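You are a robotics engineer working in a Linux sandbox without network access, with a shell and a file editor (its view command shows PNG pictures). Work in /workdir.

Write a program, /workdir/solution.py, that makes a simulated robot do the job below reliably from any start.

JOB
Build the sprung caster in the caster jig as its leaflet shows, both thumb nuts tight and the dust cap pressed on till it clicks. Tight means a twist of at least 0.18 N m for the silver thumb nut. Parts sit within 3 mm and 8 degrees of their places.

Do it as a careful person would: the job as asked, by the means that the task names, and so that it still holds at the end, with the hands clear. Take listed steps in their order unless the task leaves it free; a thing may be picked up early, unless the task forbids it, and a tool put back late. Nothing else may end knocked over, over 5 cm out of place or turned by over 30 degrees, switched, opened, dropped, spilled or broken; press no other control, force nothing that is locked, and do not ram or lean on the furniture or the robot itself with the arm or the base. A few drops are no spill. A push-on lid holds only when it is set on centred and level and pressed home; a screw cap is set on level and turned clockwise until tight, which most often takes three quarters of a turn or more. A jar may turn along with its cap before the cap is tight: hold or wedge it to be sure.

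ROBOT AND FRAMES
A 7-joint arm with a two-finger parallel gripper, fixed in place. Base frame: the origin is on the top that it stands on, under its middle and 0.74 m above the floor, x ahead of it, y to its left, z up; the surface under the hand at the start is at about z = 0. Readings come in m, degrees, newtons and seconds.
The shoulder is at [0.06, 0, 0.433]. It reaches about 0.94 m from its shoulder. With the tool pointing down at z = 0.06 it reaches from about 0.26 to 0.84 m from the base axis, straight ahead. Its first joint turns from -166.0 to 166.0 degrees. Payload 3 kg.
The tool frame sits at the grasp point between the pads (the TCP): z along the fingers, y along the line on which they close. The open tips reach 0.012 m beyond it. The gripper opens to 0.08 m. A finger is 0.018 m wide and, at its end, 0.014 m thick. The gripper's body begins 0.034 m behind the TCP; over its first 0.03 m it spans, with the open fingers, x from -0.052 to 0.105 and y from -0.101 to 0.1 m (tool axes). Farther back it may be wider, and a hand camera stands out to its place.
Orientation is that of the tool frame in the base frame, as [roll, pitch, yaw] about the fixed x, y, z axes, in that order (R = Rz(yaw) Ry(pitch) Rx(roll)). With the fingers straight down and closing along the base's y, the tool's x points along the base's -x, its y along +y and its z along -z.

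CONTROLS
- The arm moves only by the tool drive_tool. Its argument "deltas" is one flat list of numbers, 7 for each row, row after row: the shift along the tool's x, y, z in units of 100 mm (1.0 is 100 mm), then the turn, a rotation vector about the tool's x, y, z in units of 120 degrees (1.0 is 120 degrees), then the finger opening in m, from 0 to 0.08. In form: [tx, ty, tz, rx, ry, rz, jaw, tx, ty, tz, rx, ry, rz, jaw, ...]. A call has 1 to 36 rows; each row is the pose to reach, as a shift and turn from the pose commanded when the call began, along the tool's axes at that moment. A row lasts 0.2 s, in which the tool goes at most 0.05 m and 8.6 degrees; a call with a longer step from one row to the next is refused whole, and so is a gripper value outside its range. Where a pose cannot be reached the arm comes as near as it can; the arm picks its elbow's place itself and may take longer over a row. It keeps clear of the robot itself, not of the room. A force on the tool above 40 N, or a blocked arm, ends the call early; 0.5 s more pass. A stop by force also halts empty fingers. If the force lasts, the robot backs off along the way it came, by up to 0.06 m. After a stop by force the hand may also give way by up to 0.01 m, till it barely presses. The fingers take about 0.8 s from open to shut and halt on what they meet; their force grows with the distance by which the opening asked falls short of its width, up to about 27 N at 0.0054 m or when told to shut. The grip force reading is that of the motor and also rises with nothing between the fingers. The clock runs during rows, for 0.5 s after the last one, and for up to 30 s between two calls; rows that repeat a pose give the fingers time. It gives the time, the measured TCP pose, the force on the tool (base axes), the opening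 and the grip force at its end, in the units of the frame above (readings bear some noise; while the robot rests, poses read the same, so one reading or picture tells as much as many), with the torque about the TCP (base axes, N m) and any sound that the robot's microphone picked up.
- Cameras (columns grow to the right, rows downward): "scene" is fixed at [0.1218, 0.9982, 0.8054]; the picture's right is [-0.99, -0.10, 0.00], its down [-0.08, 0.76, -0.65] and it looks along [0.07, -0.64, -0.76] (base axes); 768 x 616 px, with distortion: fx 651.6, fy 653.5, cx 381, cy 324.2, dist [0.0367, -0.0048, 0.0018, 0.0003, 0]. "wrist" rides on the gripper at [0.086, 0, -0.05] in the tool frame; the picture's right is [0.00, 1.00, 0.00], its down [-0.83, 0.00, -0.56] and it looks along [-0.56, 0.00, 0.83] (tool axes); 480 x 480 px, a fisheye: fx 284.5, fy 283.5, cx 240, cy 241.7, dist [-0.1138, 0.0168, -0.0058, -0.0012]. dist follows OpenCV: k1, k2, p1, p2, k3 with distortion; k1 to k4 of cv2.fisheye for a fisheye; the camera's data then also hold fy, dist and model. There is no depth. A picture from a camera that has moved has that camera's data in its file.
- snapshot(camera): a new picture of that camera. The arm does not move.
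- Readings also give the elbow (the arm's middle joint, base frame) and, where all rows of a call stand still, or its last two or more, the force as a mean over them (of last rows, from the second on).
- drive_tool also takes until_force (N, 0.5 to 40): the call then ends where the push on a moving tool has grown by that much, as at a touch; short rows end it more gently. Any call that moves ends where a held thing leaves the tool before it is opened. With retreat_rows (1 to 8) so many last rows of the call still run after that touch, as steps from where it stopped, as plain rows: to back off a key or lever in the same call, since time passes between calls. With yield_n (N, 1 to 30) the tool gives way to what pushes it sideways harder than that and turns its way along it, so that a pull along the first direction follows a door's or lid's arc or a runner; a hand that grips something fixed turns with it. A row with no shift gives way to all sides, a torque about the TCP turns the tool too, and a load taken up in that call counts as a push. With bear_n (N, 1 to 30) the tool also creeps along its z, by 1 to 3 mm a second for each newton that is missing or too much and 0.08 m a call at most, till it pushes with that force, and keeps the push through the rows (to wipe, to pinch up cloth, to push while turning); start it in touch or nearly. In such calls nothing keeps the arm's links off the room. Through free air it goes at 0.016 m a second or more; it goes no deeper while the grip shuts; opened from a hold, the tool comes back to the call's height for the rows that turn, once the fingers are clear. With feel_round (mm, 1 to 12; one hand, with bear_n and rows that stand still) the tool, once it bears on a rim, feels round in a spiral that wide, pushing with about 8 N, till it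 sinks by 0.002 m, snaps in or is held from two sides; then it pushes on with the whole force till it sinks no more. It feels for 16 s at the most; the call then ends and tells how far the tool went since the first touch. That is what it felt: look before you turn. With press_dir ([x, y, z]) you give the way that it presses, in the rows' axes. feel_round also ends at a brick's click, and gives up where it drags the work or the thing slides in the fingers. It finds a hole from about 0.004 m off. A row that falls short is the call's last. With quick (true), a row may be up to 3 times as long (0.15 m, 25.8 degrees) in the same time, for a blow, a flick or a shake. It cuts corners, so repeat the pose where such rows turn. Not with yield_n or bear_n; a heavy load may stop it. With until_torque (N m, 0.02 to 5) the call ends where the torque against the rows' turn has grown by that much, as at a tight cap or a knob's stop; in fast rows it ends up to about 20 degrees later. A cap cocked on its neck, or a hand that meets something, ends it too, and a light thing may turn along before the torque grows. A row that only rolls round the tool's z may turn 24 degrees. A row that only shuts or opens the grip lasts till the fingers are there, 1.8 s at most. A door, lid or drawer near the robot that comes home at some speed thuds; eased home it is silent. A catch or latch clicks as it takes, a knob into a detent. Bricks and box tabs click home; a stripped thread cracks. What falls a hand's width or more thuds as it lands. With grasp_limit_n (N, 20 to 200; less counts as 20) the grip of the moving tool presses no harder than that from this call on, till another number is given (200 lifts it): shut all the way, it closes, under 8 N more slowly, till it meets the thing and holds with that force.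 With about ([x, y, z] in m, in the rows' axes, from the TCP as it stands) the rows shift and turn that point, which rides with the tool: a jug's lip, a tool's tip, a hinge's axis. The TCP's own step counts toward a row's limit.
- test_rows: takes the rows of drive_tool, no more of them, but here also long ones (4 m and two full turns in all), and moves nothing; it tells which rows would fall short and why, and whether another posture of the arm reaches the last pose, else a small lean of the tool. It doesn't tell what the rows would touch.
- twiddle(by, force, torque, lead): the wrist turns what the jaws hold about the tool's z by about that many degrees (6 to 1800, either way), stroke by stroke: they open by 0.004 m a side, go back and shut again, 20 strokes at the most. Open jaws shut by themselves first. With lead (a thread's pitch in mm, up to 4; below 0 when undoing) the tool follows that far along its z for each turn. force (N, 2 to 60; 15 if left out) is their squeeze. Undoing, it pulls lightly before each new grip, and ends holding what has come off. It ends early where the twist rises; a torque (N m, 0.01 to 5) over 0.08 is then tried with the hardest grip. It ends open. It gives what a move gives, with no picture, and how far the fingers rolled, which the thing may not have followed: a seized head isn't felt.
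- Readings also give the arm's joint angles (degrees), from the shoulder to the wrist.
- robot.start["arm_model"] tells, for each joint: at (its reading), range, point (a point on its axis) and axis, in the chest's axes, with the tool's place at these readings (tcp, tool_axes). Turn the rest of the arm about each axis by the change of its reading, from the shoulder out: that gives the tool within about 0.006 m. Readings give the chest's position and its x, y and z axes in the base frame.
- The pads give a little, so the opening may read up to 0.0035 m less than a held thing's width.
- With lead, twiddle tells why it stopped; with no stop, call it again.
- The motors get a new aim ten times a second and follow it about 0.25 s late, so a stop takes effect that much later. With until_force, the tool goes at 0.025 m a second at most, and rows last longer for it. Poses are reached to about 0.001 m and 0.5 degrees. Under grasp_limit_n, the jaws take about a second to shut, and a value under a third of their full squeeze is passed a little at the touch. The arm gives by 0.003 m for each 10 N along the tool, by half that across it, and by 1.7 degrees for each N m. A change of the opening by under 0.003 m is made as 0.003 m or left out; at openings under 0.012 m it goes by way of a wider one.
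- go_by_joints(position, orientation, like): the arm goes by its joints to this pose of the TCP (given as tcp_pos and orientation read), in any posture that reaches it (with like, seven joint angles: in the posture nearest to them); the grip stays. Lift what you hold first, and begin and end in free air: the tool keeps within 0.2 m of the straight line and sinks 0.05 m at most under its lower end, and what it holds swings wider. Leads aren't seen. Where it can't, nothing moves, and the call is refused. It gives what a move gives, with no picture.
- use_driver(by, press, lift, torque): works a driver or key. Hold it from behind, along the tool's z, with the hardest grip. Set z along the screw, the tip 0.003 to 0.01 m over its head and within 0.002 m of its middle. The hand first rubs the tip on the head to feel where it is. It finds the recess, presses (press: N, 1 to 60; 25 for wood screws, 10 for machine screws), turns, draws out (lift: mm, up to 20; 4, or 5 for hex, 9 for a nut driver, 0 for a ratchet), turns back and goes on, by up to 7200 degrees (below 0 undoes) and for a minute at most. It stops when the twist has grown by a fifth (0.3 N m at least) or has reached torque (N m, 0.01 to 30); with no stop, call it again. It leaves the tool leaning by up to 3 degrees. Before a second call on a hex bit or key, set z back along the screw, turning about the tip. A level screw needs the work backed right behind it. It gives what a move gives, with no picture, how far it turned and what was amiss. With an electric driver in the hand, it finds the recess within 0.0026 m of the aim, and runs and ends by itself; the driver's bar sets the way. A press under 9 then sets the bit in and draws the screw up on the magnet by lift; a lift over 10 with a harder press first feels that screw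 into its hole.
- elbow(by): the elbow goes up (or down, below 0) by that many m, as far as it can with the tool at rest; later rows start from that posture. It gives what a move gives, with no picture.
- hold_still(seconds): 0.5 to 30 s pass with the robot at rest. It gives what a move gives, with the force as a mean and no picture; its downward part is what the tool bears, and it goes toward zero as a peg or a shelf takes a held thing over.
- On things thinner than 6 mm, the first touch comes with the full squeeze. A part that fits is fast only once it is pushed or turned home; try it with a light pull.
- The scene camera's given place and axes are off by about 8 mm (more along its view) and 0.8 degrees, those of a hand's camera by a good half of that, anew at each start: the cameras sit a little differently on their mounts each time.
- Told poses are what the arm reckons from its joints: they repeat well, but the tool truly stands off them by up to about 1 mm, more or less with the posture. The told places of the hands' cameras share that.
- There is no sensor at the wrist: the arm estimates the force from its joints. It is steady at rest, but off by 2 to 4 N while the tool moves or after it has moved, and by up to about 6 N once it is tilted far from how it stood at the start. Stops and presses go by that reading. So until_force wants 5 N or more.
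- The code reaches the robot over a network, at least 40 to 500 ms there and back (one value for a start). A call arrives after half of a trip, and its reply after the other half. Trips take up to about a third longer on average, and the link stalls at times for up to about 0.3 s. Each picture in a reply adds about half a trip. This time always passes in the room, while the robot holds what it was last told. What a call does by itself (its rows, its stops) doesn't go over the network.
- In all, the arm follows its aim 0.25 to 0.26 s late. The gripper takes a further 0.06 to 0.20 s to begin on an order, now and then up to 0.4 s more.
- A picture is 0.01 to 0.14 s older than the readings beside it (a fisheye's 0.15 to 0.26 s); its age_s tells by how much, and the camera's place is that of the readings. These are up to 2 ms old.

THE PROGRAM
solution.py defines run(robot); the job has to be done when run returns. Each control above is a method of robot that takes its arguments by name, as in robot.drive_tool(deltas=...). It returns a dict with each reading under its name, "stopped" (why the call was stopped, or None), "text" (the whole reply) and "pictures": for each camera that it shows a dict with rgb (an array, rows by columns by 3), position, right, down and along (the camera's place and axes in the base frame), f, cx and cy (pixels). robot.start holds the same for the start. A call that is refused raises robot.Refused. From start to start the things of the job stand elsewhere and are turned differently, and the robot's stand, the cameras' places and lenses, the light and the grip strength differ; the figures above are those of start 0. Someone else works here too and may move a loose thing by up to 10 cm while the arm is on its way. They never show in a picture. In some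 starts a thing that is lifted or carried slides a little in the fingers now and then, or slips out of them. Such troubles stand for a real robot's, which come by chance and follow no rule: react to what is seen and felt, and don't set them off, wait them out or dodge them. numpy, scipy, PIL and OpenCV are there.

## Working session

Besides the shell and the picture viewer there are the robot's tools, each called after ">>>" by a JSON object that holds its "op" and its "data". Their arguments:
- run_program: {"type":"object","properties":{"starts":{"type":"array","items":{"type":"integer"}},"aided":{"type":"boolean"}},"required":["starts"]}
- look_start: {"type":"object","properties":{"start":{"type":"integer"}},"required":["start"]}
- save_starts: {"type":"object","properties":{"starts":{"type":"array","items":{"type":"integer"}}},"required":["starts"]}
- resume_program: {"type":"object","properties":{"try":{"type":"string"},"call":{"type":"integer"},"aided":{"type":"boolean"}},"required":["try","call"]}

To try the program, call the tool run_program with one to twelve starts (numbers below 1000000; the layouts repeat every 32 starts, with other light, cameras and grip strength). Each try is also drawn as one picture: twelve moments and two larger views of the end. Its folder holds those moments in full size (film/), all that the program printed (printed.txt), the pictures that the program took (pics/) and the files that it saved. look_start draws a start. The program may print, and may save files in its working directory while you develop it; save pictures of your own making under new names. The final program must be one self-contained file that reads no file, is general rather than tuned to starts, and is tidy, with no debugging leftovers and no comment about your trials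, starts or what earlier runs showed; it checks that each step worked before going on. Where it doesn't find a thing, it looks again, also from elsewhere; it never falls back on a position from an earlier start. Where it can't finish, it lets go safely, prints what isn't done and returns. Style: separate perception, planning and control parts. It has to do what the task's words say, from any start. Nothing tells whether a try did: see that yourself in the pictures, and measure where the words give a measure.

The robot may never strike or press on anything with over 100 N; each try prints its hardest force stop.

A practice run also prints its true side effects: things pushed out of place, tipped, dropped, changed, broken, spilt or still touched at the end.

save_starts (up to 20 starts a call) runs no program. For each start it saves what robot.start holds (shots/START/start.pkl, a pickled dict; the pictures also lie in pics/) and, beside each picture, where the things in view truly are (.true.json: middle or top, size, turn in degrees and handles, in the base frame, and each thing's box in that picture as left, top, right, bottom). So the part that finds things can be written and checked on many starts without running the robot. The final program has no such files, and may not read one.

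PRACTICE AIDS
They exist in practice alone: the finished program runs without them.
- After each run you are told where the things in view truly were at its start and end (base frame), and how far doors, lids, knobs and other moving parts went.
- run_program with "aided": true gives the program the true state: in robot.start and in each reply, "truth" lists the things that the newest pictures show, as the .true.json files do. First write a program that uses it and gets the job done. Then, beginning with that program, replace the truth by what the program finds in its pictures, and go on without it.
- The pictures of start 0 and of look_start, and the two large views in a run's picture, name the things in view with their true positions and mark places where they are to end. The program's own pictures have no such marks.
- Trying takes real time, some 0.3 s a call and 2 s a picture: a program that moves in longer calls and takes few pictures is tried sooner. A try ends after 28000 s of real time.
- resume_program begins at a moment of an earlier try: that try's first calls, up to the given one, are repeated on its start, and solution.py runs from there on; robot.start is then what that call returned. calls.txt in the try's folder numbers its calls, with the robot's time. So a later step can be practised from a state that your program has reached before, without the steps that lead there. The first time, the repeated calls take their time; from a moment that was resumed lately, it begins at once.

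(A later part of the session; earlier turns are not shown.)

>>> {"op": "run_program", "data": {"starts": [512,516,519,523,525,529,530,532,541,543]}}

```text
start 512: the program ran to its end; ended at 1147 s after 552 calls; force stops 0; side effects: none; picture: runs/057_start512/film.png
truly, at the start (base frame, m): studded fork leg middle [0.109, 0.552, 0.036], turned 172.0 degrees; plain fork leg middle [0.258, 0.047, 0.021], turned -54.0 degrees; gold axle spacer middle [0.258, 0.73, 0.022], turned -85.0 degrees; blue-sealed bearing middle [0.327, 0.737, 0.022], turned -85.0 degrees; gold axle spacer middle [0.263, 0.676, 0.022], turned -85.0 degrees; blue-sealed bearing middle [0.332, 0.682, 0.022], turned -85.0 degrees; black crush tube middle [0.191, 0.582, 0.023], turned -85.0 degrees; yellow urethane wheel middle [0.17, 0.435, 0.015], turned 58.0 degrees; green bumper middle [0.342, 0.488, 0.02], turned 100.0 degrees; fork crown middle [0.312, 0.09, 0.03], turned 148.0 degrees; stem barrel middle [0.343, 0.176, 0.026], turned -68.0 degrees; silver thumb nut middle [0.24, 0.28, 0.008], turned -137.0 degrees; silver thumb nut middle [0.377, 0.331, 0.008], turned 93.0 degrees; black dust cap middle [0.377, 0.128, 0.026], turned 132.0 degrees; caster leaflet middle [0.592, 0.411, 0.133], turned -96.0 degrees; narrow caster kitting board middle [0.314, 0.088, 0.012], turned -54.0 degrees
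truly, at the end (base frame, m): studded fork leg middle [0.281, 0.394, 0.06], turned -91.0 degrees; plain fork leg middle [0.281, 0.394, 0.077], turned -92.0 degrees; yellow urethane wheel middle [0.275, 0.426, 0.054], turned 10.0 degrees; green bumper middle [0.265, 0.358, 0.054], turned 10.0 degrees; fork crown middle [0.293, 0.328, 0.054], turned -86.0 degrees; stem barrel middle [0.293, 0.303, 0.054], turned 0.0 degrees; silver thumb nut middle [0.292, 0.364, 0.088], turned -91.0 degrees; silver thumb nut middle [0.275, 0.427, 0.089], turned -9.0 degrees; black dust cap middle [0.294, 0.276, 0.054], turned -174.0 degrees; narrow caster kitting board middle [0.314, 0.088, 0.012], turned -54.0 degrees; caster leaflet middle [0.592, 0.411, 0.133], turned -96.0 degrees; wide caster kitting board middle [0.265, 0.651, 0.012], turned -85.0 degrees
axle nut: the nut has slipped out of the fingers
axle nut: the nut is not where it was
The caster is built.

start 516: the program ran to its end; ended at 1266 s after 574 calls; force stops 0; side effects: none; picture: runs/057_start516/film.png
truly, at the start (base frame, m): studded fork leg middle [0.728, 0.387, 0.032], turned 180.0 degrees; plain fork leg middle [0.315, -0.015, 0.021], turned -132.0 degrees; gold axle spacer middle [0.629, 0.354, 0.022], turned -135.0 degrees; blue-sealed bearing middle [0.679, 0.304, 0.022], turned -135.0 degrees; gold axle spacer middle [0.59, 0.315, 0.022], turned -135.0 degrees; blue-sealed bearing middle [0.64, 0.265, 0.022], turned -135.0 degrees; black crush tube middle [0.472, 0.31, 0.023], turned -135.0 degrees; yellow urethane wheel middle [0.492, 0.071, 0.015], turned 101.0 degrees; green bumper middle [0.259, 0.055, 0.02], turned 164.0 degrees; fork crown middle [0.368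, -0.059, 0.03], turned 69.0 degrees; stem barrel middle [0.458, -0.071, 0.026], turned -145.0 degrees; silver thumb nut middle [0.415, 0.278, 0.008], turned 155.0 degrees; silver thumb nut middle [0.435, 0.029, 0.008], turned 113.0 degrees; black dust cap middle [0.418, -0.115, 0.026], turned 54.0 degrees; wide caster kitting board middle [0.573, 0.297, 0.012], turned -135.0 degrees
truly, at the end (base frame, m): studded fork leg middle [0.407, 0.151, 0.06], turned -136.0 degrees; plain fork leg middle [0.406, 0.151, 0.077], turned -136.0 degrees; yellow urethane wheel middle [0.426, 0.178, 0.054], turned 116.0 degrees; green bumper middle [0.37, 0.137, 0.054], turned 117.0 degrees; fork crown middle [0.368, 0.095, 0.054], turned -131.0 degrees; stem barrel middle [0.351, 0.078, 0.054], turned 137.0 degrees; silver thumb nut middle [0.425, 0.178, 0.089], turned 157.0 degrees; silver thumb nut middle [0.393, 0.122, 0.088], turned -24.0 degrees; black dust cap middle [0.332, 0.058, 0.054], turned -61.0 degrees; narrow caster kitting board middle [0.366, -0.061, 0.012], turned -132.0 degrees; wide caster kitting board middle [0.573, 0.297, 0.012], turned -135.0 degrees; caster leaflet middle [0.623, -0.169, 0.133], turned -137.0 degrees
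pivot nut: the nut is not where it was
The caster is built.

start 519: the program ran to its end; ended at 1219 s after 459 calls; force stops 0; side effects: none; picture: runs/057_start519/film.png
truly, at the start (base frame, m): studded fork leg middle [0.53, 0.417, 0.049], turned 113.0 degrees; plain fork leg middle [0.312, -0.044, 0.021], turned -124.0 degrees; gold axle spacer middle [0.634, 0.436, 0.022], turned -114.0 degrees; blue-sealed bearing middle [0.698, 0.408, 0.022], turned -114.0 degrees; gold axle spacer middle [0.612, 0.386, 0.022], turned -114.0 degrees; blue-sealed bearing middle [0.676, 0.358, 0.022], turned -114.0 degrees; black crush tube middle [0.504, 0.339, 0.023], turned -114.0 degrees; yellow urethane wheel middle [0.492, 0.044, 0.015], turned 76.0 degrees; green bumper middle [0.548, 0.117, 0.02], turned 176.0 degrees; fork crown middle [0.371, -0.08, 0.03], turned 78.0 degrees; stem barrel middle [0.462, -0.079, 0.026], turned -138.0 degrees; silver thumb nut middle [0.694, 0.103, 0.008], turned 24.0 degrees; silver thumb nut middle [0.323, 0.163, 0.008], turned 20.0 degrees; black dust cap middle [0.429, -0.128, 0.026], turned 63.0 degrees; wide caster kitting board middle [0.602, 0.363, 0.012], turned -114.0 degrees
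truly, at the end (base frame, m): studded fork leg middle [0.477, 0.151, 0.06], turned -136.0 degrees; plain fork leg middle [0.477, 0.151, 0.077], turned -136.0 degrees; yellow urethane wheel middle [0.496, 0.177, 0.054], turned 28.0 degrees; green bumper middle [0.441, 0.136, 0.054], turned -19.0 degrees; fork crown middle [0.438, 0.096, 0.054], turned -131.0 degrees; stem barrel middle [0.421, 0.078, 0.054], turned 156.0 degrees; silver thumb nut middle [0.464, 0.122, 0.088], turned 0.0 degrees; silver thumb nut middle [0.496, 0.178, 0.089], turned 5.0 degrees; black dust cap middle [0.402, 0.059, 0.054], turned 155.0 degrees; narrow caster kitting board middle [0.369, -0.083, 0.012], turned -124.0 degrees; wide caster kitting board middle [0.602, 0.363, 0.012], turned -114.0 degrees; caster leaflet middle [0.722, -0.153, 0.133], turned -136.0 degrees
The caster is built.

start 523: the program ran to its end; ended at 1236 s after 524 calls; force stops 0; side effects: none; picture: runs/057_start523/film.png
truly, at the start (base frame, m): studded fork leg middle [0.249, 0.778, 0.032], turned 45.0 degrees; plain fork leg middle [0.244, 0.077, 0.021], turned -82.0 degrees; gold axle spacer middle [0.295, 0.695, 0.022], turned -90.0 degrees; blue-sealed bearing middle [0.365, 0.695, 0.022], turned -90.0 degrees; gold axle spacer middle [0.295, 0.64, 0.022], turned -90.0 degrees; blue-sealed bearing middle [0.365, 0.64, 0.022], turned -90.0 degrees; black crush tube middle [0.215, 0.553, 0.023], turned -90.0 degrees; yellow urethane wheel middle [0.363, 0.394, 0.015], turned -135.0 degrees; green bumper middle [0.214, 0.24, 0.02], turned 163.0 degrees; fork crown middle [0.312, 0.089, 0.03], turned 119.0 degrees; stem barrel middle [0.379, 0.15, 0.026], turned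 -97.0 degrees; silver thumb nut middle [0.365, 0.488, 0.008], turned -31.0 degrees; silver thumb nut middle [0.162, 0.294, 0.008], turned 8.0 degrees; black dust cap middle [0.387, 0.091, 0.026], turned 104.0 degrees; wide caster kitting board middle [0.295, 0.615, 0.012], turned -90.0 degrees
truly, at the end (base frame, m): studded fork leg middle [0.281, 0.394, 0.06], turned -91.0 degrees; plain fork leg middle [0.281, 0.394, 0.077], turned -91.0 degrees; yellow urethane wheel middle [0.275, 0.427, 0.054], turned -47.0 degrees; green bumper middle [0.265, 0.359, 0.054], turned 90.0 degrees; fork crown middle [0.293, 0.328, 0.054], turned -85.0 degrees; stem barrel middle [0.293, 0.303, 0.054], turned 0.0 degrees; silver thumb nut middle [0.275, 0.427, 0.089], turned -29.0 degrees; silver thumb nut middle [0.292, 0.364, 0.088], turned -45.0 degrees; black dust cap middle [0.294, 0.276, 0.054], turned -5.0 degrees; narrow caster kitting board middle [0.308, 0.104, 0.012], turned -79.0 degrees; wide caster kitting board middle [0.295, 0.615, 0.012], turned -90.0 degrees; caster leaflet middle [0.643, 0.297, 0.133], turned -96.0 degrees
The caster is built.

start 525: the program ran to its end; ended at 1205 s after 473 calls; force stops 0; side effects: none; picture: runs/057_start525/film.png
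truly, at the start (base frame, m): studded fork leg middle [0.487, 0.345, 0.037], turned -87.0 degrees; plain fork leg middle [0.296, -0.143, 0.021], turned -122.0 degrees; gold axle spacer middle [0.669, 0.299, 0.022], turned -136.0 degrees; blue-sealed bearing middle [0.717, 0.248, 0.022], turned -136.0 degrees; gold axle spacer middle [0.629, 0.26, 0.022], turned -136.0 degrees; blue-sealed bearing middle [0.678, 0.21, 0.022], turned -136.0 degrees; black crush tube middle [0.511, 0.257, 0.023], turned -136.0 degrees; yellow urethane wheel middle [0.61, -0.058, 0.015], turned -174.0 degrees; green bumper middle [0.572, -0.135, 0.02], turned -25.0 degrees; fork crown middle [0.356, -0.177, 0.03], turned 80.0 degrees; stem barrel middle [0.447, -0.172, 0.026], turned -136.0 degrees; silver thumb nut middle [0.756, 0.32, 0.008], turned -160.0 degrees; silver thumb nut middle [0.29, 0.057, 0.008], turned -178.0 degrees; black dust cap middle [0.416, -0.223, 0.026], turned 65.0 degrees; caster leaflet middle [0.7, -0.21, 0.133], turned -138.0 degrees; narrow caster kitting board middle [0.355, -0.179, 0.012], turned -122.0 degrees
truly, at the end (base frame, m): studded fork leg middle [0.477, 0.081, 0.06], turned -136.0 degrees; plain fork leg middle [0.477, 0.08, 0.077], turned -137.0 degrees; blue-sealed bearing middle [0.496, 0.107, 0.062], turned -92.0 degrees; yellow urethane wheel middle [0.496, 0.107, 0.054], turned -130.0 degrees; green bumper middle [0.441, 0.067, 0.054], turned -44.0 degrees; fork crown middle [0.439, 0.024, 0.054], turned -130.0 degrees; stem barrel middle [0.423, 0.006, 0.054], turned -48.0 degrees; silver thumb nut middle [0.464, 0.051, 0.088], turned 140.0 degrees; silver thumb nut middle [0.496, 0.107, 0.089], turned -129.0 degrees; black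 dust cap middle [0.404, -0.014, 0.054], turned -46.0 degrees; narrow caster kitting board middle [0.355, -0.179, 0.012], turned -122.0 degrees; caster leaflet middle [0.7, -0.21, 0.133], turned -138.0 degrees; wide caster kitting board middle [0.611, 0.243, 0.012], turned -136.0 degrees
The caster is built.

start 529: the program ran to its end; ended at 1215 s after 538 calls; force stops 0; side effects: none; picture: runs/057_start529/film.png
truly, at the start (base frame, m): studded fork leg middle [0.161, 0.763, 0.042], turned -81.0 degrees; plain fork leg middle [0.212, 0.091, 0.021], turned -81.0 degrees; gold axle spacer middle [0.247, 0.726, 0.022], turned -92.0 degrees; blue-sealed bearing middle [0.317, 0.724, 0.022], turned -92.0 degrees; gold axle spacer middle [0.245, 0.671, 0.022], turned -92.0 degrees; blue-sealed bearing middle [0.315, 0.669, 0.022], turned -92.0 degrees; black crush tube middle [0.161, 0.587, 0.023], turned -92.0 degrees; yellow urethane wheel middle [0.115, 0.324, 0.015], turned 154.0 degrees; green bumper middle [0.166, 0.437, 0.02], turned 161.0 degrees; fork crown middle [0.279, 0.105, 0.03], turned 121.0 degrees; stem barrel middle [0.345, 0.167, 0.026], turned -95.0 degrees; silver thumb nut middle [0.403, 0.758, 0.008], turned 102.0 degrees; silver thumb nut middle [0.433, 0.365, 0.008], turned -60.0 degrees; black dust cap middle [0.355, 0.109, 0.026], turned 105.0 degrees; wide caster kitting board middle [0.244, 0.646, 0.012], turned -92.0 degrees
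truly, at the end (base frame, m): studded fork leg middle [0.28, 0.395, 0.06], turned -91.0 degrees; plain fork leg middle [0.281, 0.394, 0.077], turned -91.0 degrees; yellow urethane wheel middle [0.276, 0.427, 0.054], turned 108.0 degrees; green bumper middle [0.265, 0.359, 0.054], turned 40.0 degrees; fork crown middle [0.293, 0.327, 0.054], turned -84.0 degrees; stem barrel middle [0.294, 0.303, 0.054], turned -176.0 degrees; silver thumb nut middle [0.292, 0.364, 0.088], turned -44.0 degrees; silver thumb nut middle [0.275, 0.427, 0.089], turned -46.0 degrees; black dust cap middle [0.295, 0.276, 0.054], turned -25.0 degrees; narrow caster kitting board middle [0.288, 0.114, 0.012], turned -75.0 degrees; caster leaflet middle [0.635, 0.305, 0.133], turned -95.0 degrees; wide caster kitting board middle [0.244, 0.646, 0.012], turned -92.0 degrees
The caster is built.

start 530: the program ran to its end; ended at 1238 s after 587 calls; force stops 0; side effects: none; picture: runs/057_start530/film.png
truly, at the start (base frame, m): studded fork leg middle [0.373, 0.511, 0.039], turned -143.0 degrees; plain fork leg middle [0.252, 0.143, 0.021], turned -77.0 degrees; gold axle spacer middle [0.285, 0.723, 0.022], turned -95.0 degrees; blue-sealed bearing middle [0.354, 0.718, 0.022], turned -95.0 degrees; gold axle spacer middle [0.28, 0.669, 0.022], turned -95.0 degrees; blue-sealed bearing middle [0.35, 0.663, 0.022], turned -95.0 degrees; black crush tube middle [0.193, 0.588, 0.023], turned -95.0 degrees; yellow urethane wheel middle [0.135, 0.298, 0.015], turned -154.0 degrees; green bumper middle [0.413, 0.605, 0.011], turned 91.0 degrees; fork crown middle [0.319, 0.161, 0.03], turned 125.0 degrees; stem barrel middle [0.38, 0.228, 0.026], turned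 -92.0 degrees; silver thumb nut middle [0.149, 0.38, 0.008], turned 15.0 degrees; silver thumb nut middle [0.355, -0.021, 0.008], turned 131.0 degrees; black dust cap middle [0.394, 0.17, 0.026], turned 109.0 degrees; wide caster kitting board middle [0.278, 0.644, 0.012], turned -95.0 degrees; narrow caster kitting board middle [0.319, 0.158, 0.012], turned -77.0 degrees
truly, at the end (base frame, m): studded fork leg middle [0.28, 0.395, 0.06], turned -91.0 degrees; plain fork leg middle [0.281, 0.394, 0.077], turned -91.0 degrees; blue-sealed bearing middle [0.275, 0.427, 0.062], turned -15.0 degrees; yellow urethane wheel middle [0.275, 0.427, 0.054], turned -165.0 degrees; green bumper middle [0.265, 0.359, 0.054], turned 56.0 degrees; fork crown middle [0.292, 0.327, 0.054], turned -86.0 degrees; stem barrel middle [0.293, 0.303, 0.054], turned -1.0 degrees; silver thumb nut middle [0.275, 0.427, 0.089], turned -31.0 degrees; silver thumb nut middle [0.292, 0.364, 0.088], turned 167.0 degrees; black dust cap middle [0.293, 0.276, 0.054], turned -12.0 degrees; narrow caster kitting board middle [0.319, 0.158, 0.012], turned -77.0 degrees; caster leaflet middle [0.639, 0.399, 0.133], turned -91.0 degrees; wide caster kitting board middle [0.277, 0.643, 0.012], turned -95.0 degrees
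wheel: the wheel is not where it was
wheel: the wheel has slipped out of the fingers
The caster is built.

start 532: the program ran to its end; ended at 1042 s after 501 calls; force stops 0; side effects: none; picture: runs/057_start532/film.png
truly, at the start (base frame, m): studded fork leg middle [0.658, 0.366, 0.038], turned -86.0 degrees; plain fork leg middle [0.278, -0.083, 0.021], turned -153.0 degrees; gold axle spacer middle [0.693, 0.258, 0.022], turned -138.0 degrees; blue-sealed bearing middle [0.739, 0.206, 0.022], turned -138.0 degrees; gold axle spacer middle [0.651, 0.222, 0.022], turned -138.0 degrees; blue-sealed bearing middle [0.698, 0.169, 0.022], turned -138.0 degrees; black crush tube middle [0.533, 0.224, 0.023], turned -138.0 degrees; yellow urethane wheel middle [0.554, -0.111, 0.015], turned 98.0 degrees; green bumper middle [0.558, 0.006, 0.02], turned 56.0 degrees; fork crown middle [0.312, -0.143, 0.03], turned 48.0 degrees; stem barrel middle [0.391, -0.187, 0.026], turned -168.0 degrees; silver thumb nut middle [0.496, 0.269, 0.008], turned 131.0 degrees; silver thumb nut middle [0.338, 0.045, 0.008], turned 128.0 degrees; black dust cap middle [0.338, -0.214, 0.026], turned 33.0 degrees
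truly, at the end (base frame, m): studded fork leg middle [0.477, 0.081, 0.06], turned -136.0 degrees; plain fork leg middle [0.477, 0.08, 0.077], turned -136.0 degrees; yellow urethane wheel middle [0.496, 0.107, 0.054], turned 129.0 degrees; green bumper middle [0.441, 0.066, 0.054], turned 56.0 degrees; fork crown middle [0.439, 0.025, 0.054], turned -127.0 degrees; stem barrel middle [0.422, 0.007, 0.054], turned -46.0 degrees; silver thumb nut middle [0.464, 0.051, 0.088], turned 2.0 degrees; silver thumb nut middle [0.496, 0.107, 0.089], turned 153.0 degrees; black dust cap middle [0.403, -0.012, 0.054], turned 141.0 degrees; narrow caster kitting board middle [0.309, -0.144, 0.012], turned -153.0 degrees; wide caster kitting board middle [0.632, 0.206, 0.012], turned -138.0 degrees; caster leaflet middle [0.731, -0.179, 0.133], turned -131.0 degrees
The caster is built.

start 541: the program ran to its end; ended at 1101 s after 518 calls; force stops 0; side effects: none; picture: runs/057_start541/film.png
truly, at the start (base frame, m): studded fork leg middle [0.279, 0.102, 0.032], turned -165.0 degrees; plain fork leg middle [0.672, -0.427, 0.021], turned -23.0 degrees; gold axle spacer middle [0.354, 0.064, 0.022], turned -45.0 degrees; blue-sealed bearing middle [0.403, 0.113, 0.022], turned -45.0 degrees; gold axle spacer middle [0.392, 0.025, 0.022], turned -45.0 degrees; blue-sealed bearing middle [0.442, 0.074, 0.022], turned -45.0 degrees; black crush tube middle [0.397, -0.093, 0.023], turned -45.0 degrees; yellow urethane wheel middle [0.684, -0.106, 0.015], turned 83.0 degrees; green bumper middle [0.437, -0.172, 0.02], turned 138.0 degrees; fork crown middle [0.696, -0.362, 0.03], turned 179.0 degrees; stem barrel middle [0.679, -0.273, 0.026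], turned -37.0 degrees; silver thumb nut middle [0.451, -0.117, 0.01], turned 24.0 degrees; silver thumb nut middle [0.824, -0.179, 0.008], turned 75.0 degrees; black dust cap middle [0.733, -0.296, 0.026], turned 163.0 degrees; wide caster kitting board middle [0.41, 0.007, 0.012], turned -45.0 degrees; red ball grip middle [0.274, 0.264, 0.037], turned -45.0 degrees
truly, at the end (base frame, m): studded fork leg middle [0.556, -0.159, 0.06], turned -46.0 degrees; plain fork leg middle [0.556, -0.159, 0.077], turned -46.0 degrees; yellow urethane wheel middle [0.53, -0.14, 0.054], turned 80.0 degrees; green bumper middle [0.57, -0.196, 0.054], turned -177.0 degrees; fork crown middle [0.611, -0.198, 0.054], turned -41.0 degrees; stem barrel middle [0.629, -0.215, 0.054], turned 45.0 degrees; silver thumb nut middle [0.585, -0.172, 0.088], turned 43.0 degrees; black dust cap middle [0.648, -0.234, 0.054], turned -105.0 degrees; narrow caster kitting board middle [0.699, -0.363, 0.012], turned -23.0 degrees; caster leaflet middle [0.784, 0.095, 0.133], turned -40.0 degrees
The caster is built.

start 543: the program ran to its end; ended at 1352 s after 674 calls; force stops 0; side effects: none; picture: runs/057_start543/film.png
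truly, at the start (base frame, m): studded fork leg middle [0.476, 0.251, 0.032], turned 33.0 degrees; plain fork leg middle [0.257, -0.112, 0.021], turned -142.0 degrees; gold axle spacer middle [0.705, 0.28, 0.022], turned -131.0 degrees; blue-sealed bearing middle [0.758, 0.235, 0.022], turned -131.0 degrees; gold axle spacer middle [0.669, 0.239, 0.022], turned -131.0 degrees; blue-sealed bearing middle [0.722, 0.193, 0.022], turned -131.0 degrees; black crush tube middle [0.552, 0.225, 0.023], turned -131.0 degrees; yellow urethane wheel middle [0.358, 0.127, 0.015], turned 73.0 degrees; green bumper middle [0.5, -0.045, 0.02], turned 154.0 degrees; fork crown middle [0.301, -0.164, 0.03], turned 59.0 degrees; stem barrel middle [0.388, -0.192, 0.026], turned -157.0 degrees; silver thumb nut middle [0.806, 0.276, 0.008], turned 30.0 degrees; silver thumb nut middle [0.34, 0.036, 0.008], turned 73.0 degrees; black dust cap middle [0.341, -0.229, 0.026], turned 44.0 degrees; wide caster kitting board middle [0.653, 0.22, 0.012], turned -131.0 degrees; narrow caster kitting board middle [0.299, -0.166, 0.012], turned -142.0 degrees
truly, at the end (base frame, m): studded fork leg middle [0.477, 0.081, 0.06], turned -136.0 degrees; plain fork leg middle [0.477, 0.08, 0.077], turned -136.0 degrees; blue-sealed bearing middle [0.496, 0.107, 0.062], turned -71.0 degrees; yellow urethane wheel middle [0.496, 0.107, 0.054], turned 27.0 degrees; green bumper middle [0.441, 0.067, 0.054], turned 123.0 degrees; fork crown middle [0.439, 0.024, 0.054], turned -131.0 degrees; stem barrel middle [0.422, 0.007, 0.054], turned -50.0 degrees; silver thumb nut middle [0.464, 0.051, 0.088], turned 28.0 degrees; silver thumb nut middle [0.496, 0.107, 0.089], turned 88.0 degrees; black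 dust cap middle [0.403, -0.013, 0.054], turned 136.0 degrees; narrow caster kitting board middle [0.299, -0.166, 0.012], turned -142.0 degrees; wide caster kitting board middle [0.653, 0.219, 0.012], turned -131.0 degrees; caster leaflet middle [0.686, -0.231, 0.133], turned -140.0 degrees
dust cap: the cap is not where it was
The caster is built.
```

View /workdir/runs/057_start541/film.png

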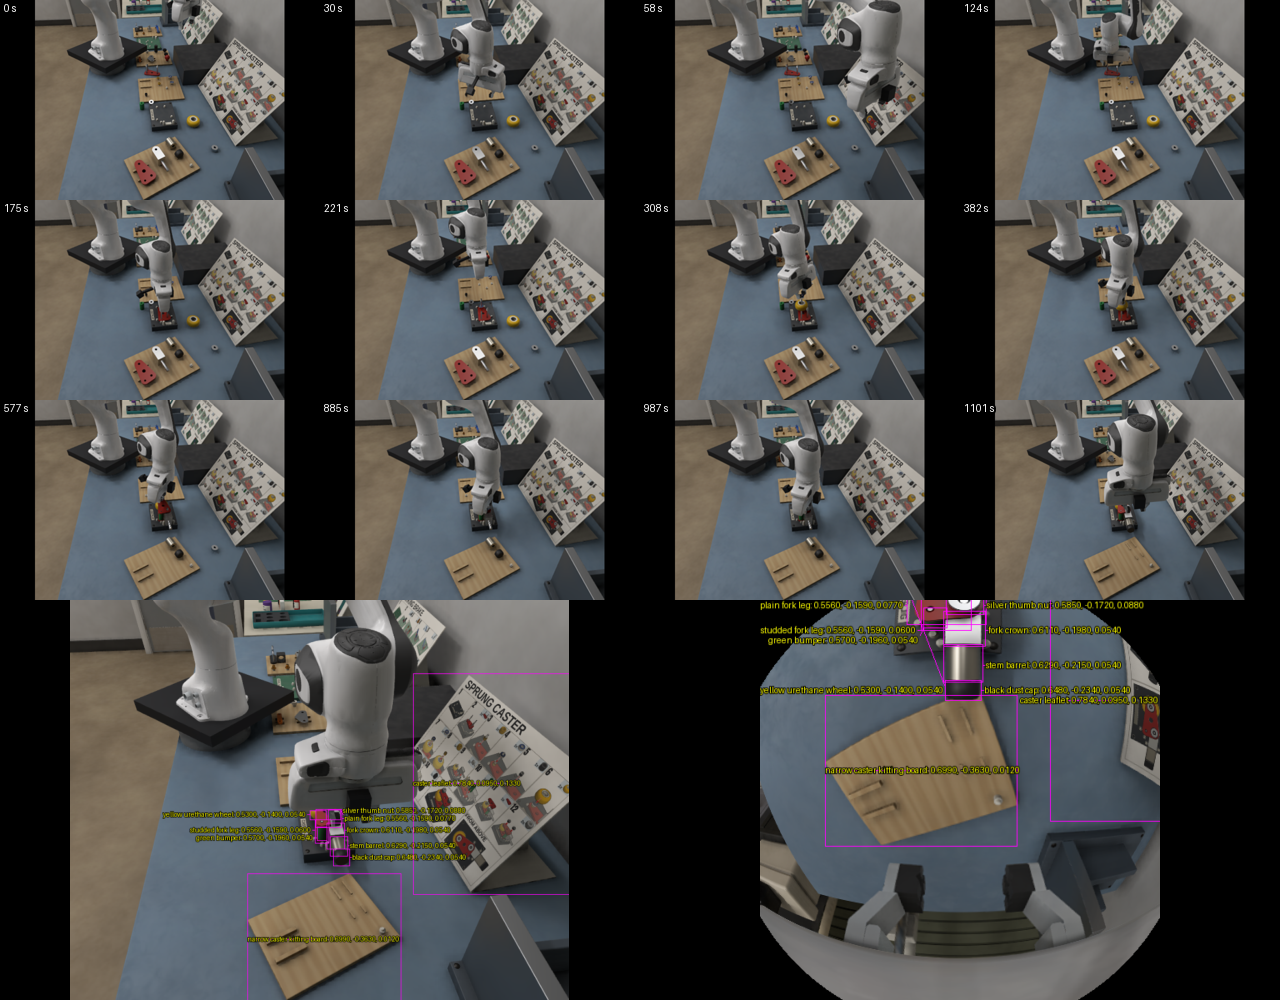

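```bash
cd /workdir; cmp solution.py dev/final_057.py && echo same; ls runs/057_start541 | head; ls runs/057_start541/film | tail -4; ls runs/057_start541/pics | tail -4; tail -5 runs/057_start541/calls.txt | cut -c1-200; for d in runs/057_*; do echo "$d twiddles $(grep -c twiddle $d/calls.txt) click $(grep -c -i click $d/calls.txt) thud $(grep -c -i thud $d/calls.txt) left $(grep -c 'left the tool' $d/calls.txt)"; done; sed -n '/def _tighten/,$p' src/85_handler.py
```

```text
same
calls.txt
film
film.png
pics
printed.txt
solution.py
08_577s.png
09_885s.png
10_987s.png
11_1101s.png
557_wrist.json
557_wrist.png
568_wrist.json
568_wrist.png
514 1096.4 s drive_tool
515 1096.7 s test_rows
516 1098.3 s drive_tool
517 1098.3 s snapshot
518 1100.7 s drive_tool
runs/057_start512 twiddles 8 click 0 thud 0 left 0
runs/057_start516 twiddles 8 click 0 thud 0 left 0
runs/057_start519 twiddles 8 click 0 thud 0 left 0
runs/057_start523 twiddles 10 click 0 thud 0 left 0
runs/057_start525 twiddles 7 click 0 thud 0 left 0
runs/057_start529 twiddles 8 click 0 thud 0 left 0
runs/057_start530 twiddles 7 click 0 thud 0 left 0
runs/057_start532 twiddles 8 click 0 thud 0 left 0
runs/057_start541 twiddles 10 click 0 thud 0 left 0
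runs/057_start543 twiddles 8 click 0 thud 0 left 0
    def _tighten(self):
        """Turn the nut a little at a time with the hardest grip. Returns the twist that it has stood up to at least twice."""
        arm = self.arm
        arm.jaw, wrist, twists = arm.width, np.degrees(arm.joints[6]), []
        arm.move(arm.aim @ turn("z", min(wrist, 50) - wrist))
        arm.grip(0)
        for _ in range(6):
            arm.drive([arm.aim @ turn("z", angle) for angle in (1, 2, 3)])
            twists.append(arm.twisting)
        arm.grip(self.grip.loose)
        return arm.twisting - sorted(twists)[1]

    def screw(self, seat):
        """Run the nut down and tighten it. Tells whether it is tight."""
        arm = self.arm
        for _ in range(6):
            before = arm.tool[2, 3]
            arm.act("twiddle", by=720, force=25, torque=0.22, lead=self.THREAD_PITCH)
            if (arm.reading["stopped"] or before - arm.tool[2, 3] < 0.001) and self._tighten() > self.TIGHT_TORQUE:
                return True
        return False

    def press(self, seat):
        """Press the cap on, harder and harder. Tells whether it clicked."""
        arm = self.arm
        for force in (14, 20, 28):
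            arm.move(self._seat_tool(seat, self._gap(seat) - 0.01), 0.004, until_force=force)
            if arm.clicked:
                return True
        return False

    def put_down(self, seat):
        """Set down whatever the hand still holds."""
        rig = self.rig
        self._check_hold()
        if rig.held is not None:
            self.park(GripPlanner(self.arm.kinematics, rig.bench, rig.held, seat).resting_places(self.grip))

    def let_go_here(self):
        """As a last resort, lower the held part until it rests on something and let go."""
        arm = self.arm
        room = self.rig.obstacles().headroom(arm.aim, self.rig.opening, BARE, self.rig.load())[0]
        arm.move(moved(arm.aim, -UP * max(room - 0.01, 0)), 0.025, until_force=6)
        arm.move(moved(arm.aim, -UP * 0.015), 0.004, until_force=6)
        self.release()
```

```bash
cd /workdir/dev; python - <<'E'
import glob,json,cv2,numpy as np,os
ims=[]
for d in sorted(glob.glob('/workdir/runs/057_*')):
    fs=sorted(glob.glob(d+'/pics/*_wrist.png'),key=lambda f:int(os.path.basename(f).split('_')[0]))
    print(d[-3:],len(fs),[os.path.basename(f)[:3] for f in fs[-4:]])
fs=sorted(glob.glob('/workdir/runs/057_start541/pics/*_wrist.png'),key=lambda f:int(os.path.basename(f).split('_')[0]))[-24:]
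ims=[cv2.putText(cv2.resize(cv2.imread(f),(300,300)),os.path.basename(f)[:3],(4,16),0,.55,(0,255,255),1) for f in fs]
cv2.imwrite('v.png',np.vstack([np.hstack(ims[k:k+6]) for k in range(0,24,6)]))
E
```

```text
512 135 ['585', '587', '593', '603']
516 138 ['608', '610', '615', '625']
519 107 ['491', '493', '500', '511']
523 113 ['560', '563', '568', '578']
525 112 ['505', '507', '515', '526']
529 121 ['573', '575', '580', '590']
530 141 ['621', '623', '628', '639']
532 119 ['532', '534', '539', '549']
541 116 ['549', '551', '557', '568']
543 170 ['711', '713', '718', '728']
```

View /workdir/dev/v.png

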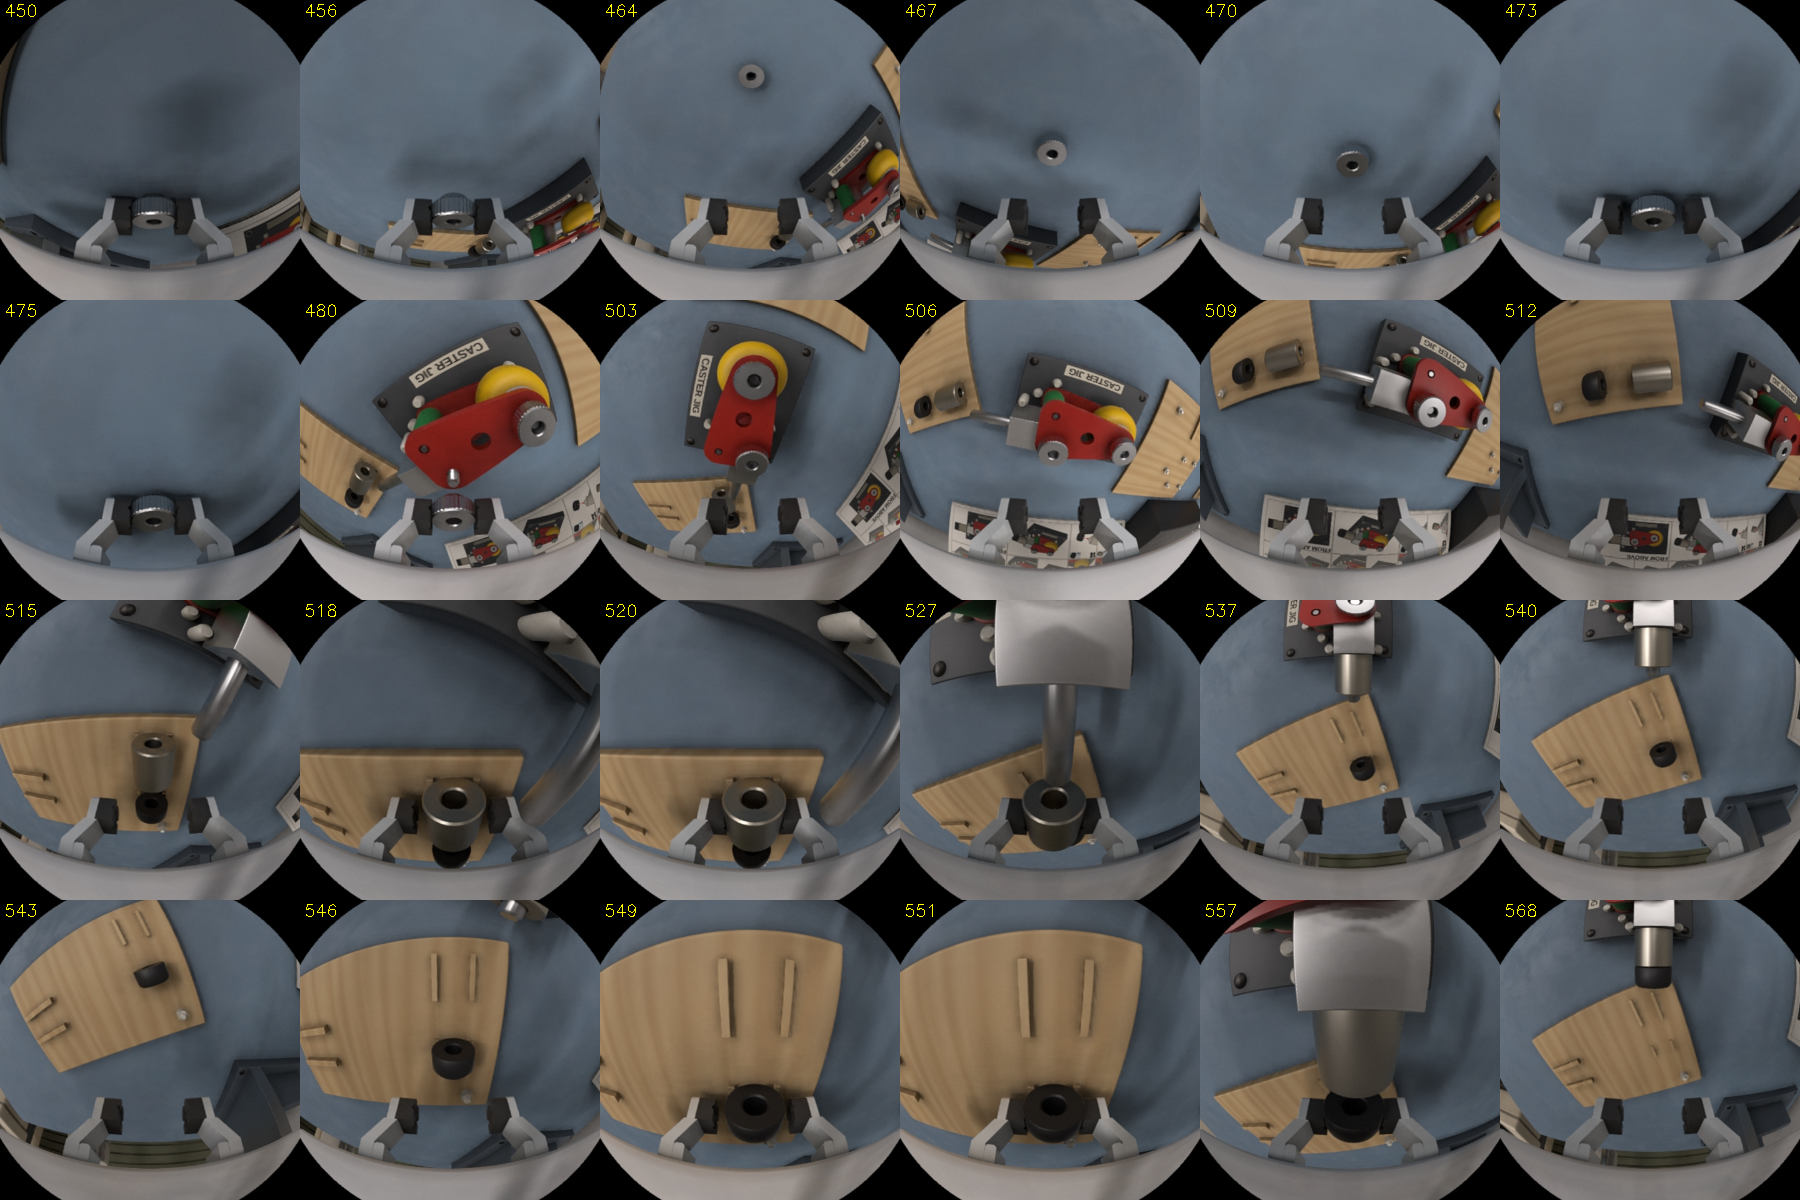

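```bash
cd /workdir/dev; cat pics.py | head -20; for s in 512 516 530 543; do echo $s; cat ../runs/057_start$s/printed.txt; done; python - <<'E'
import glob,cv2,numpy as np,os
rows=[]
def strip(s,a,b,n=12):
    fs=sorted(glob.glob(f'/workdir/runs/057_start{s}/pics/*_wrist.png'),key=lambda f:int(os.path.basename(f).split('_')[0]))[a:b]
    return [cv2.putText(cv2.resize(cv2.imread(f),(160,160)),f'{s}:'+os.path.basename(f)[:3],(2,12),0,.42,(0,255,255),1) for f in fs]
ims=strip(512,78,114)+strip(530,38,86)
ims+=[ims[0]*0]*(-len(ims)%12)
cv2.imwrite('v.png',np.vstack([np.hstack(ims[k:k+12]) for k in range(0,len(ims),12)]))
E
```

```text
"""python pics.py RUN t0 t1 [cols] [size]: montage of a run's wrist pictures between two robot times"""
import cv2,glob,sys,numpy as np
d=f'/workdir/runs/{sys.argv[1]}/'; t0,t1=float(sys.argv[2]),float(sys.argv[3]); cols=int(sys.argv[4]) if len(sys.argv)>4 else 5; S=int(sys.argv[5]) if len(sys.argv)>5 else 260
calls=[l.split() for l in open(d+'calls.txt')]
snaps=[(int(c[0]),float(c[1])) for c in calls if c[3]=='snapshot']
fs=sorted((f for f in glob.glob(d+'pics/*.png') if '/000' not in f),key=lambda f:int(f.split('/')[-1].split('_')[0]))
ims=[]
for (n,t),f in zip(snaps,fs):
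    if t0<=t<=t1:
        im=cv2.resize(cv2.imread(f)[60:440,50:430],(S,S),interpolation=cv2.INTER_AREA); cv2.putText(im,f'{n} t{t:.0f}',(4,14),0,.5,(0,255,255),1); ims.append(im)
while len(ims)%cols: ims.append(ims[0]*0)
cv2.imwrite('/workdir/dev/v.png',np.vstack([np.hstack(ims[k:k+cols]) for k in range(0,len(ims),cols)])); print(len(ims))
512
axle nut: the nut has slipped out of the fingers
axle nut: the nut is not where it was
The caster is built.
516
pivot nut: the nut is not where it was
The caster is built.
530
wheel: the wheel is not where it was
wheel: the wheel has slipped out of the fingers
The caster is built.
543
dust cap: the cap is not where it was
The caster is built.
```

View /workdir/dev/v.png

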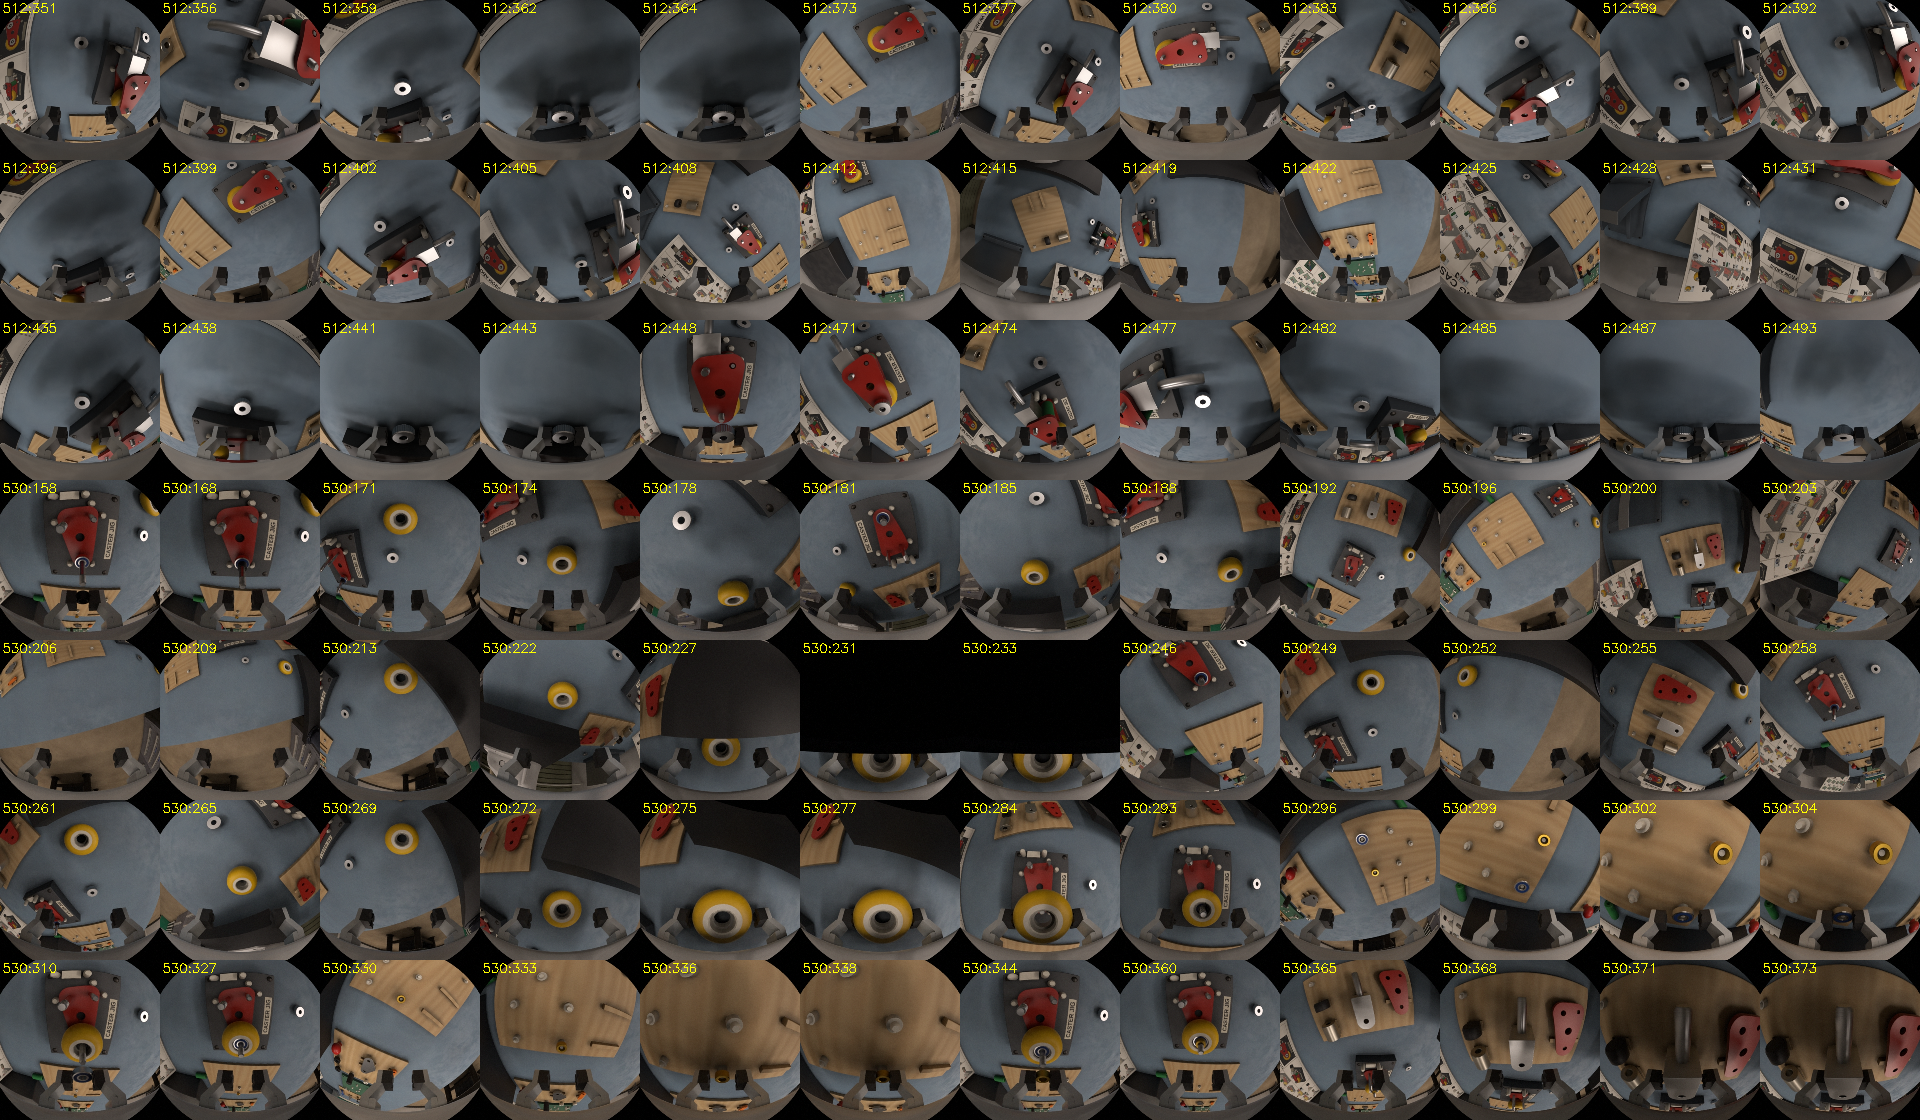

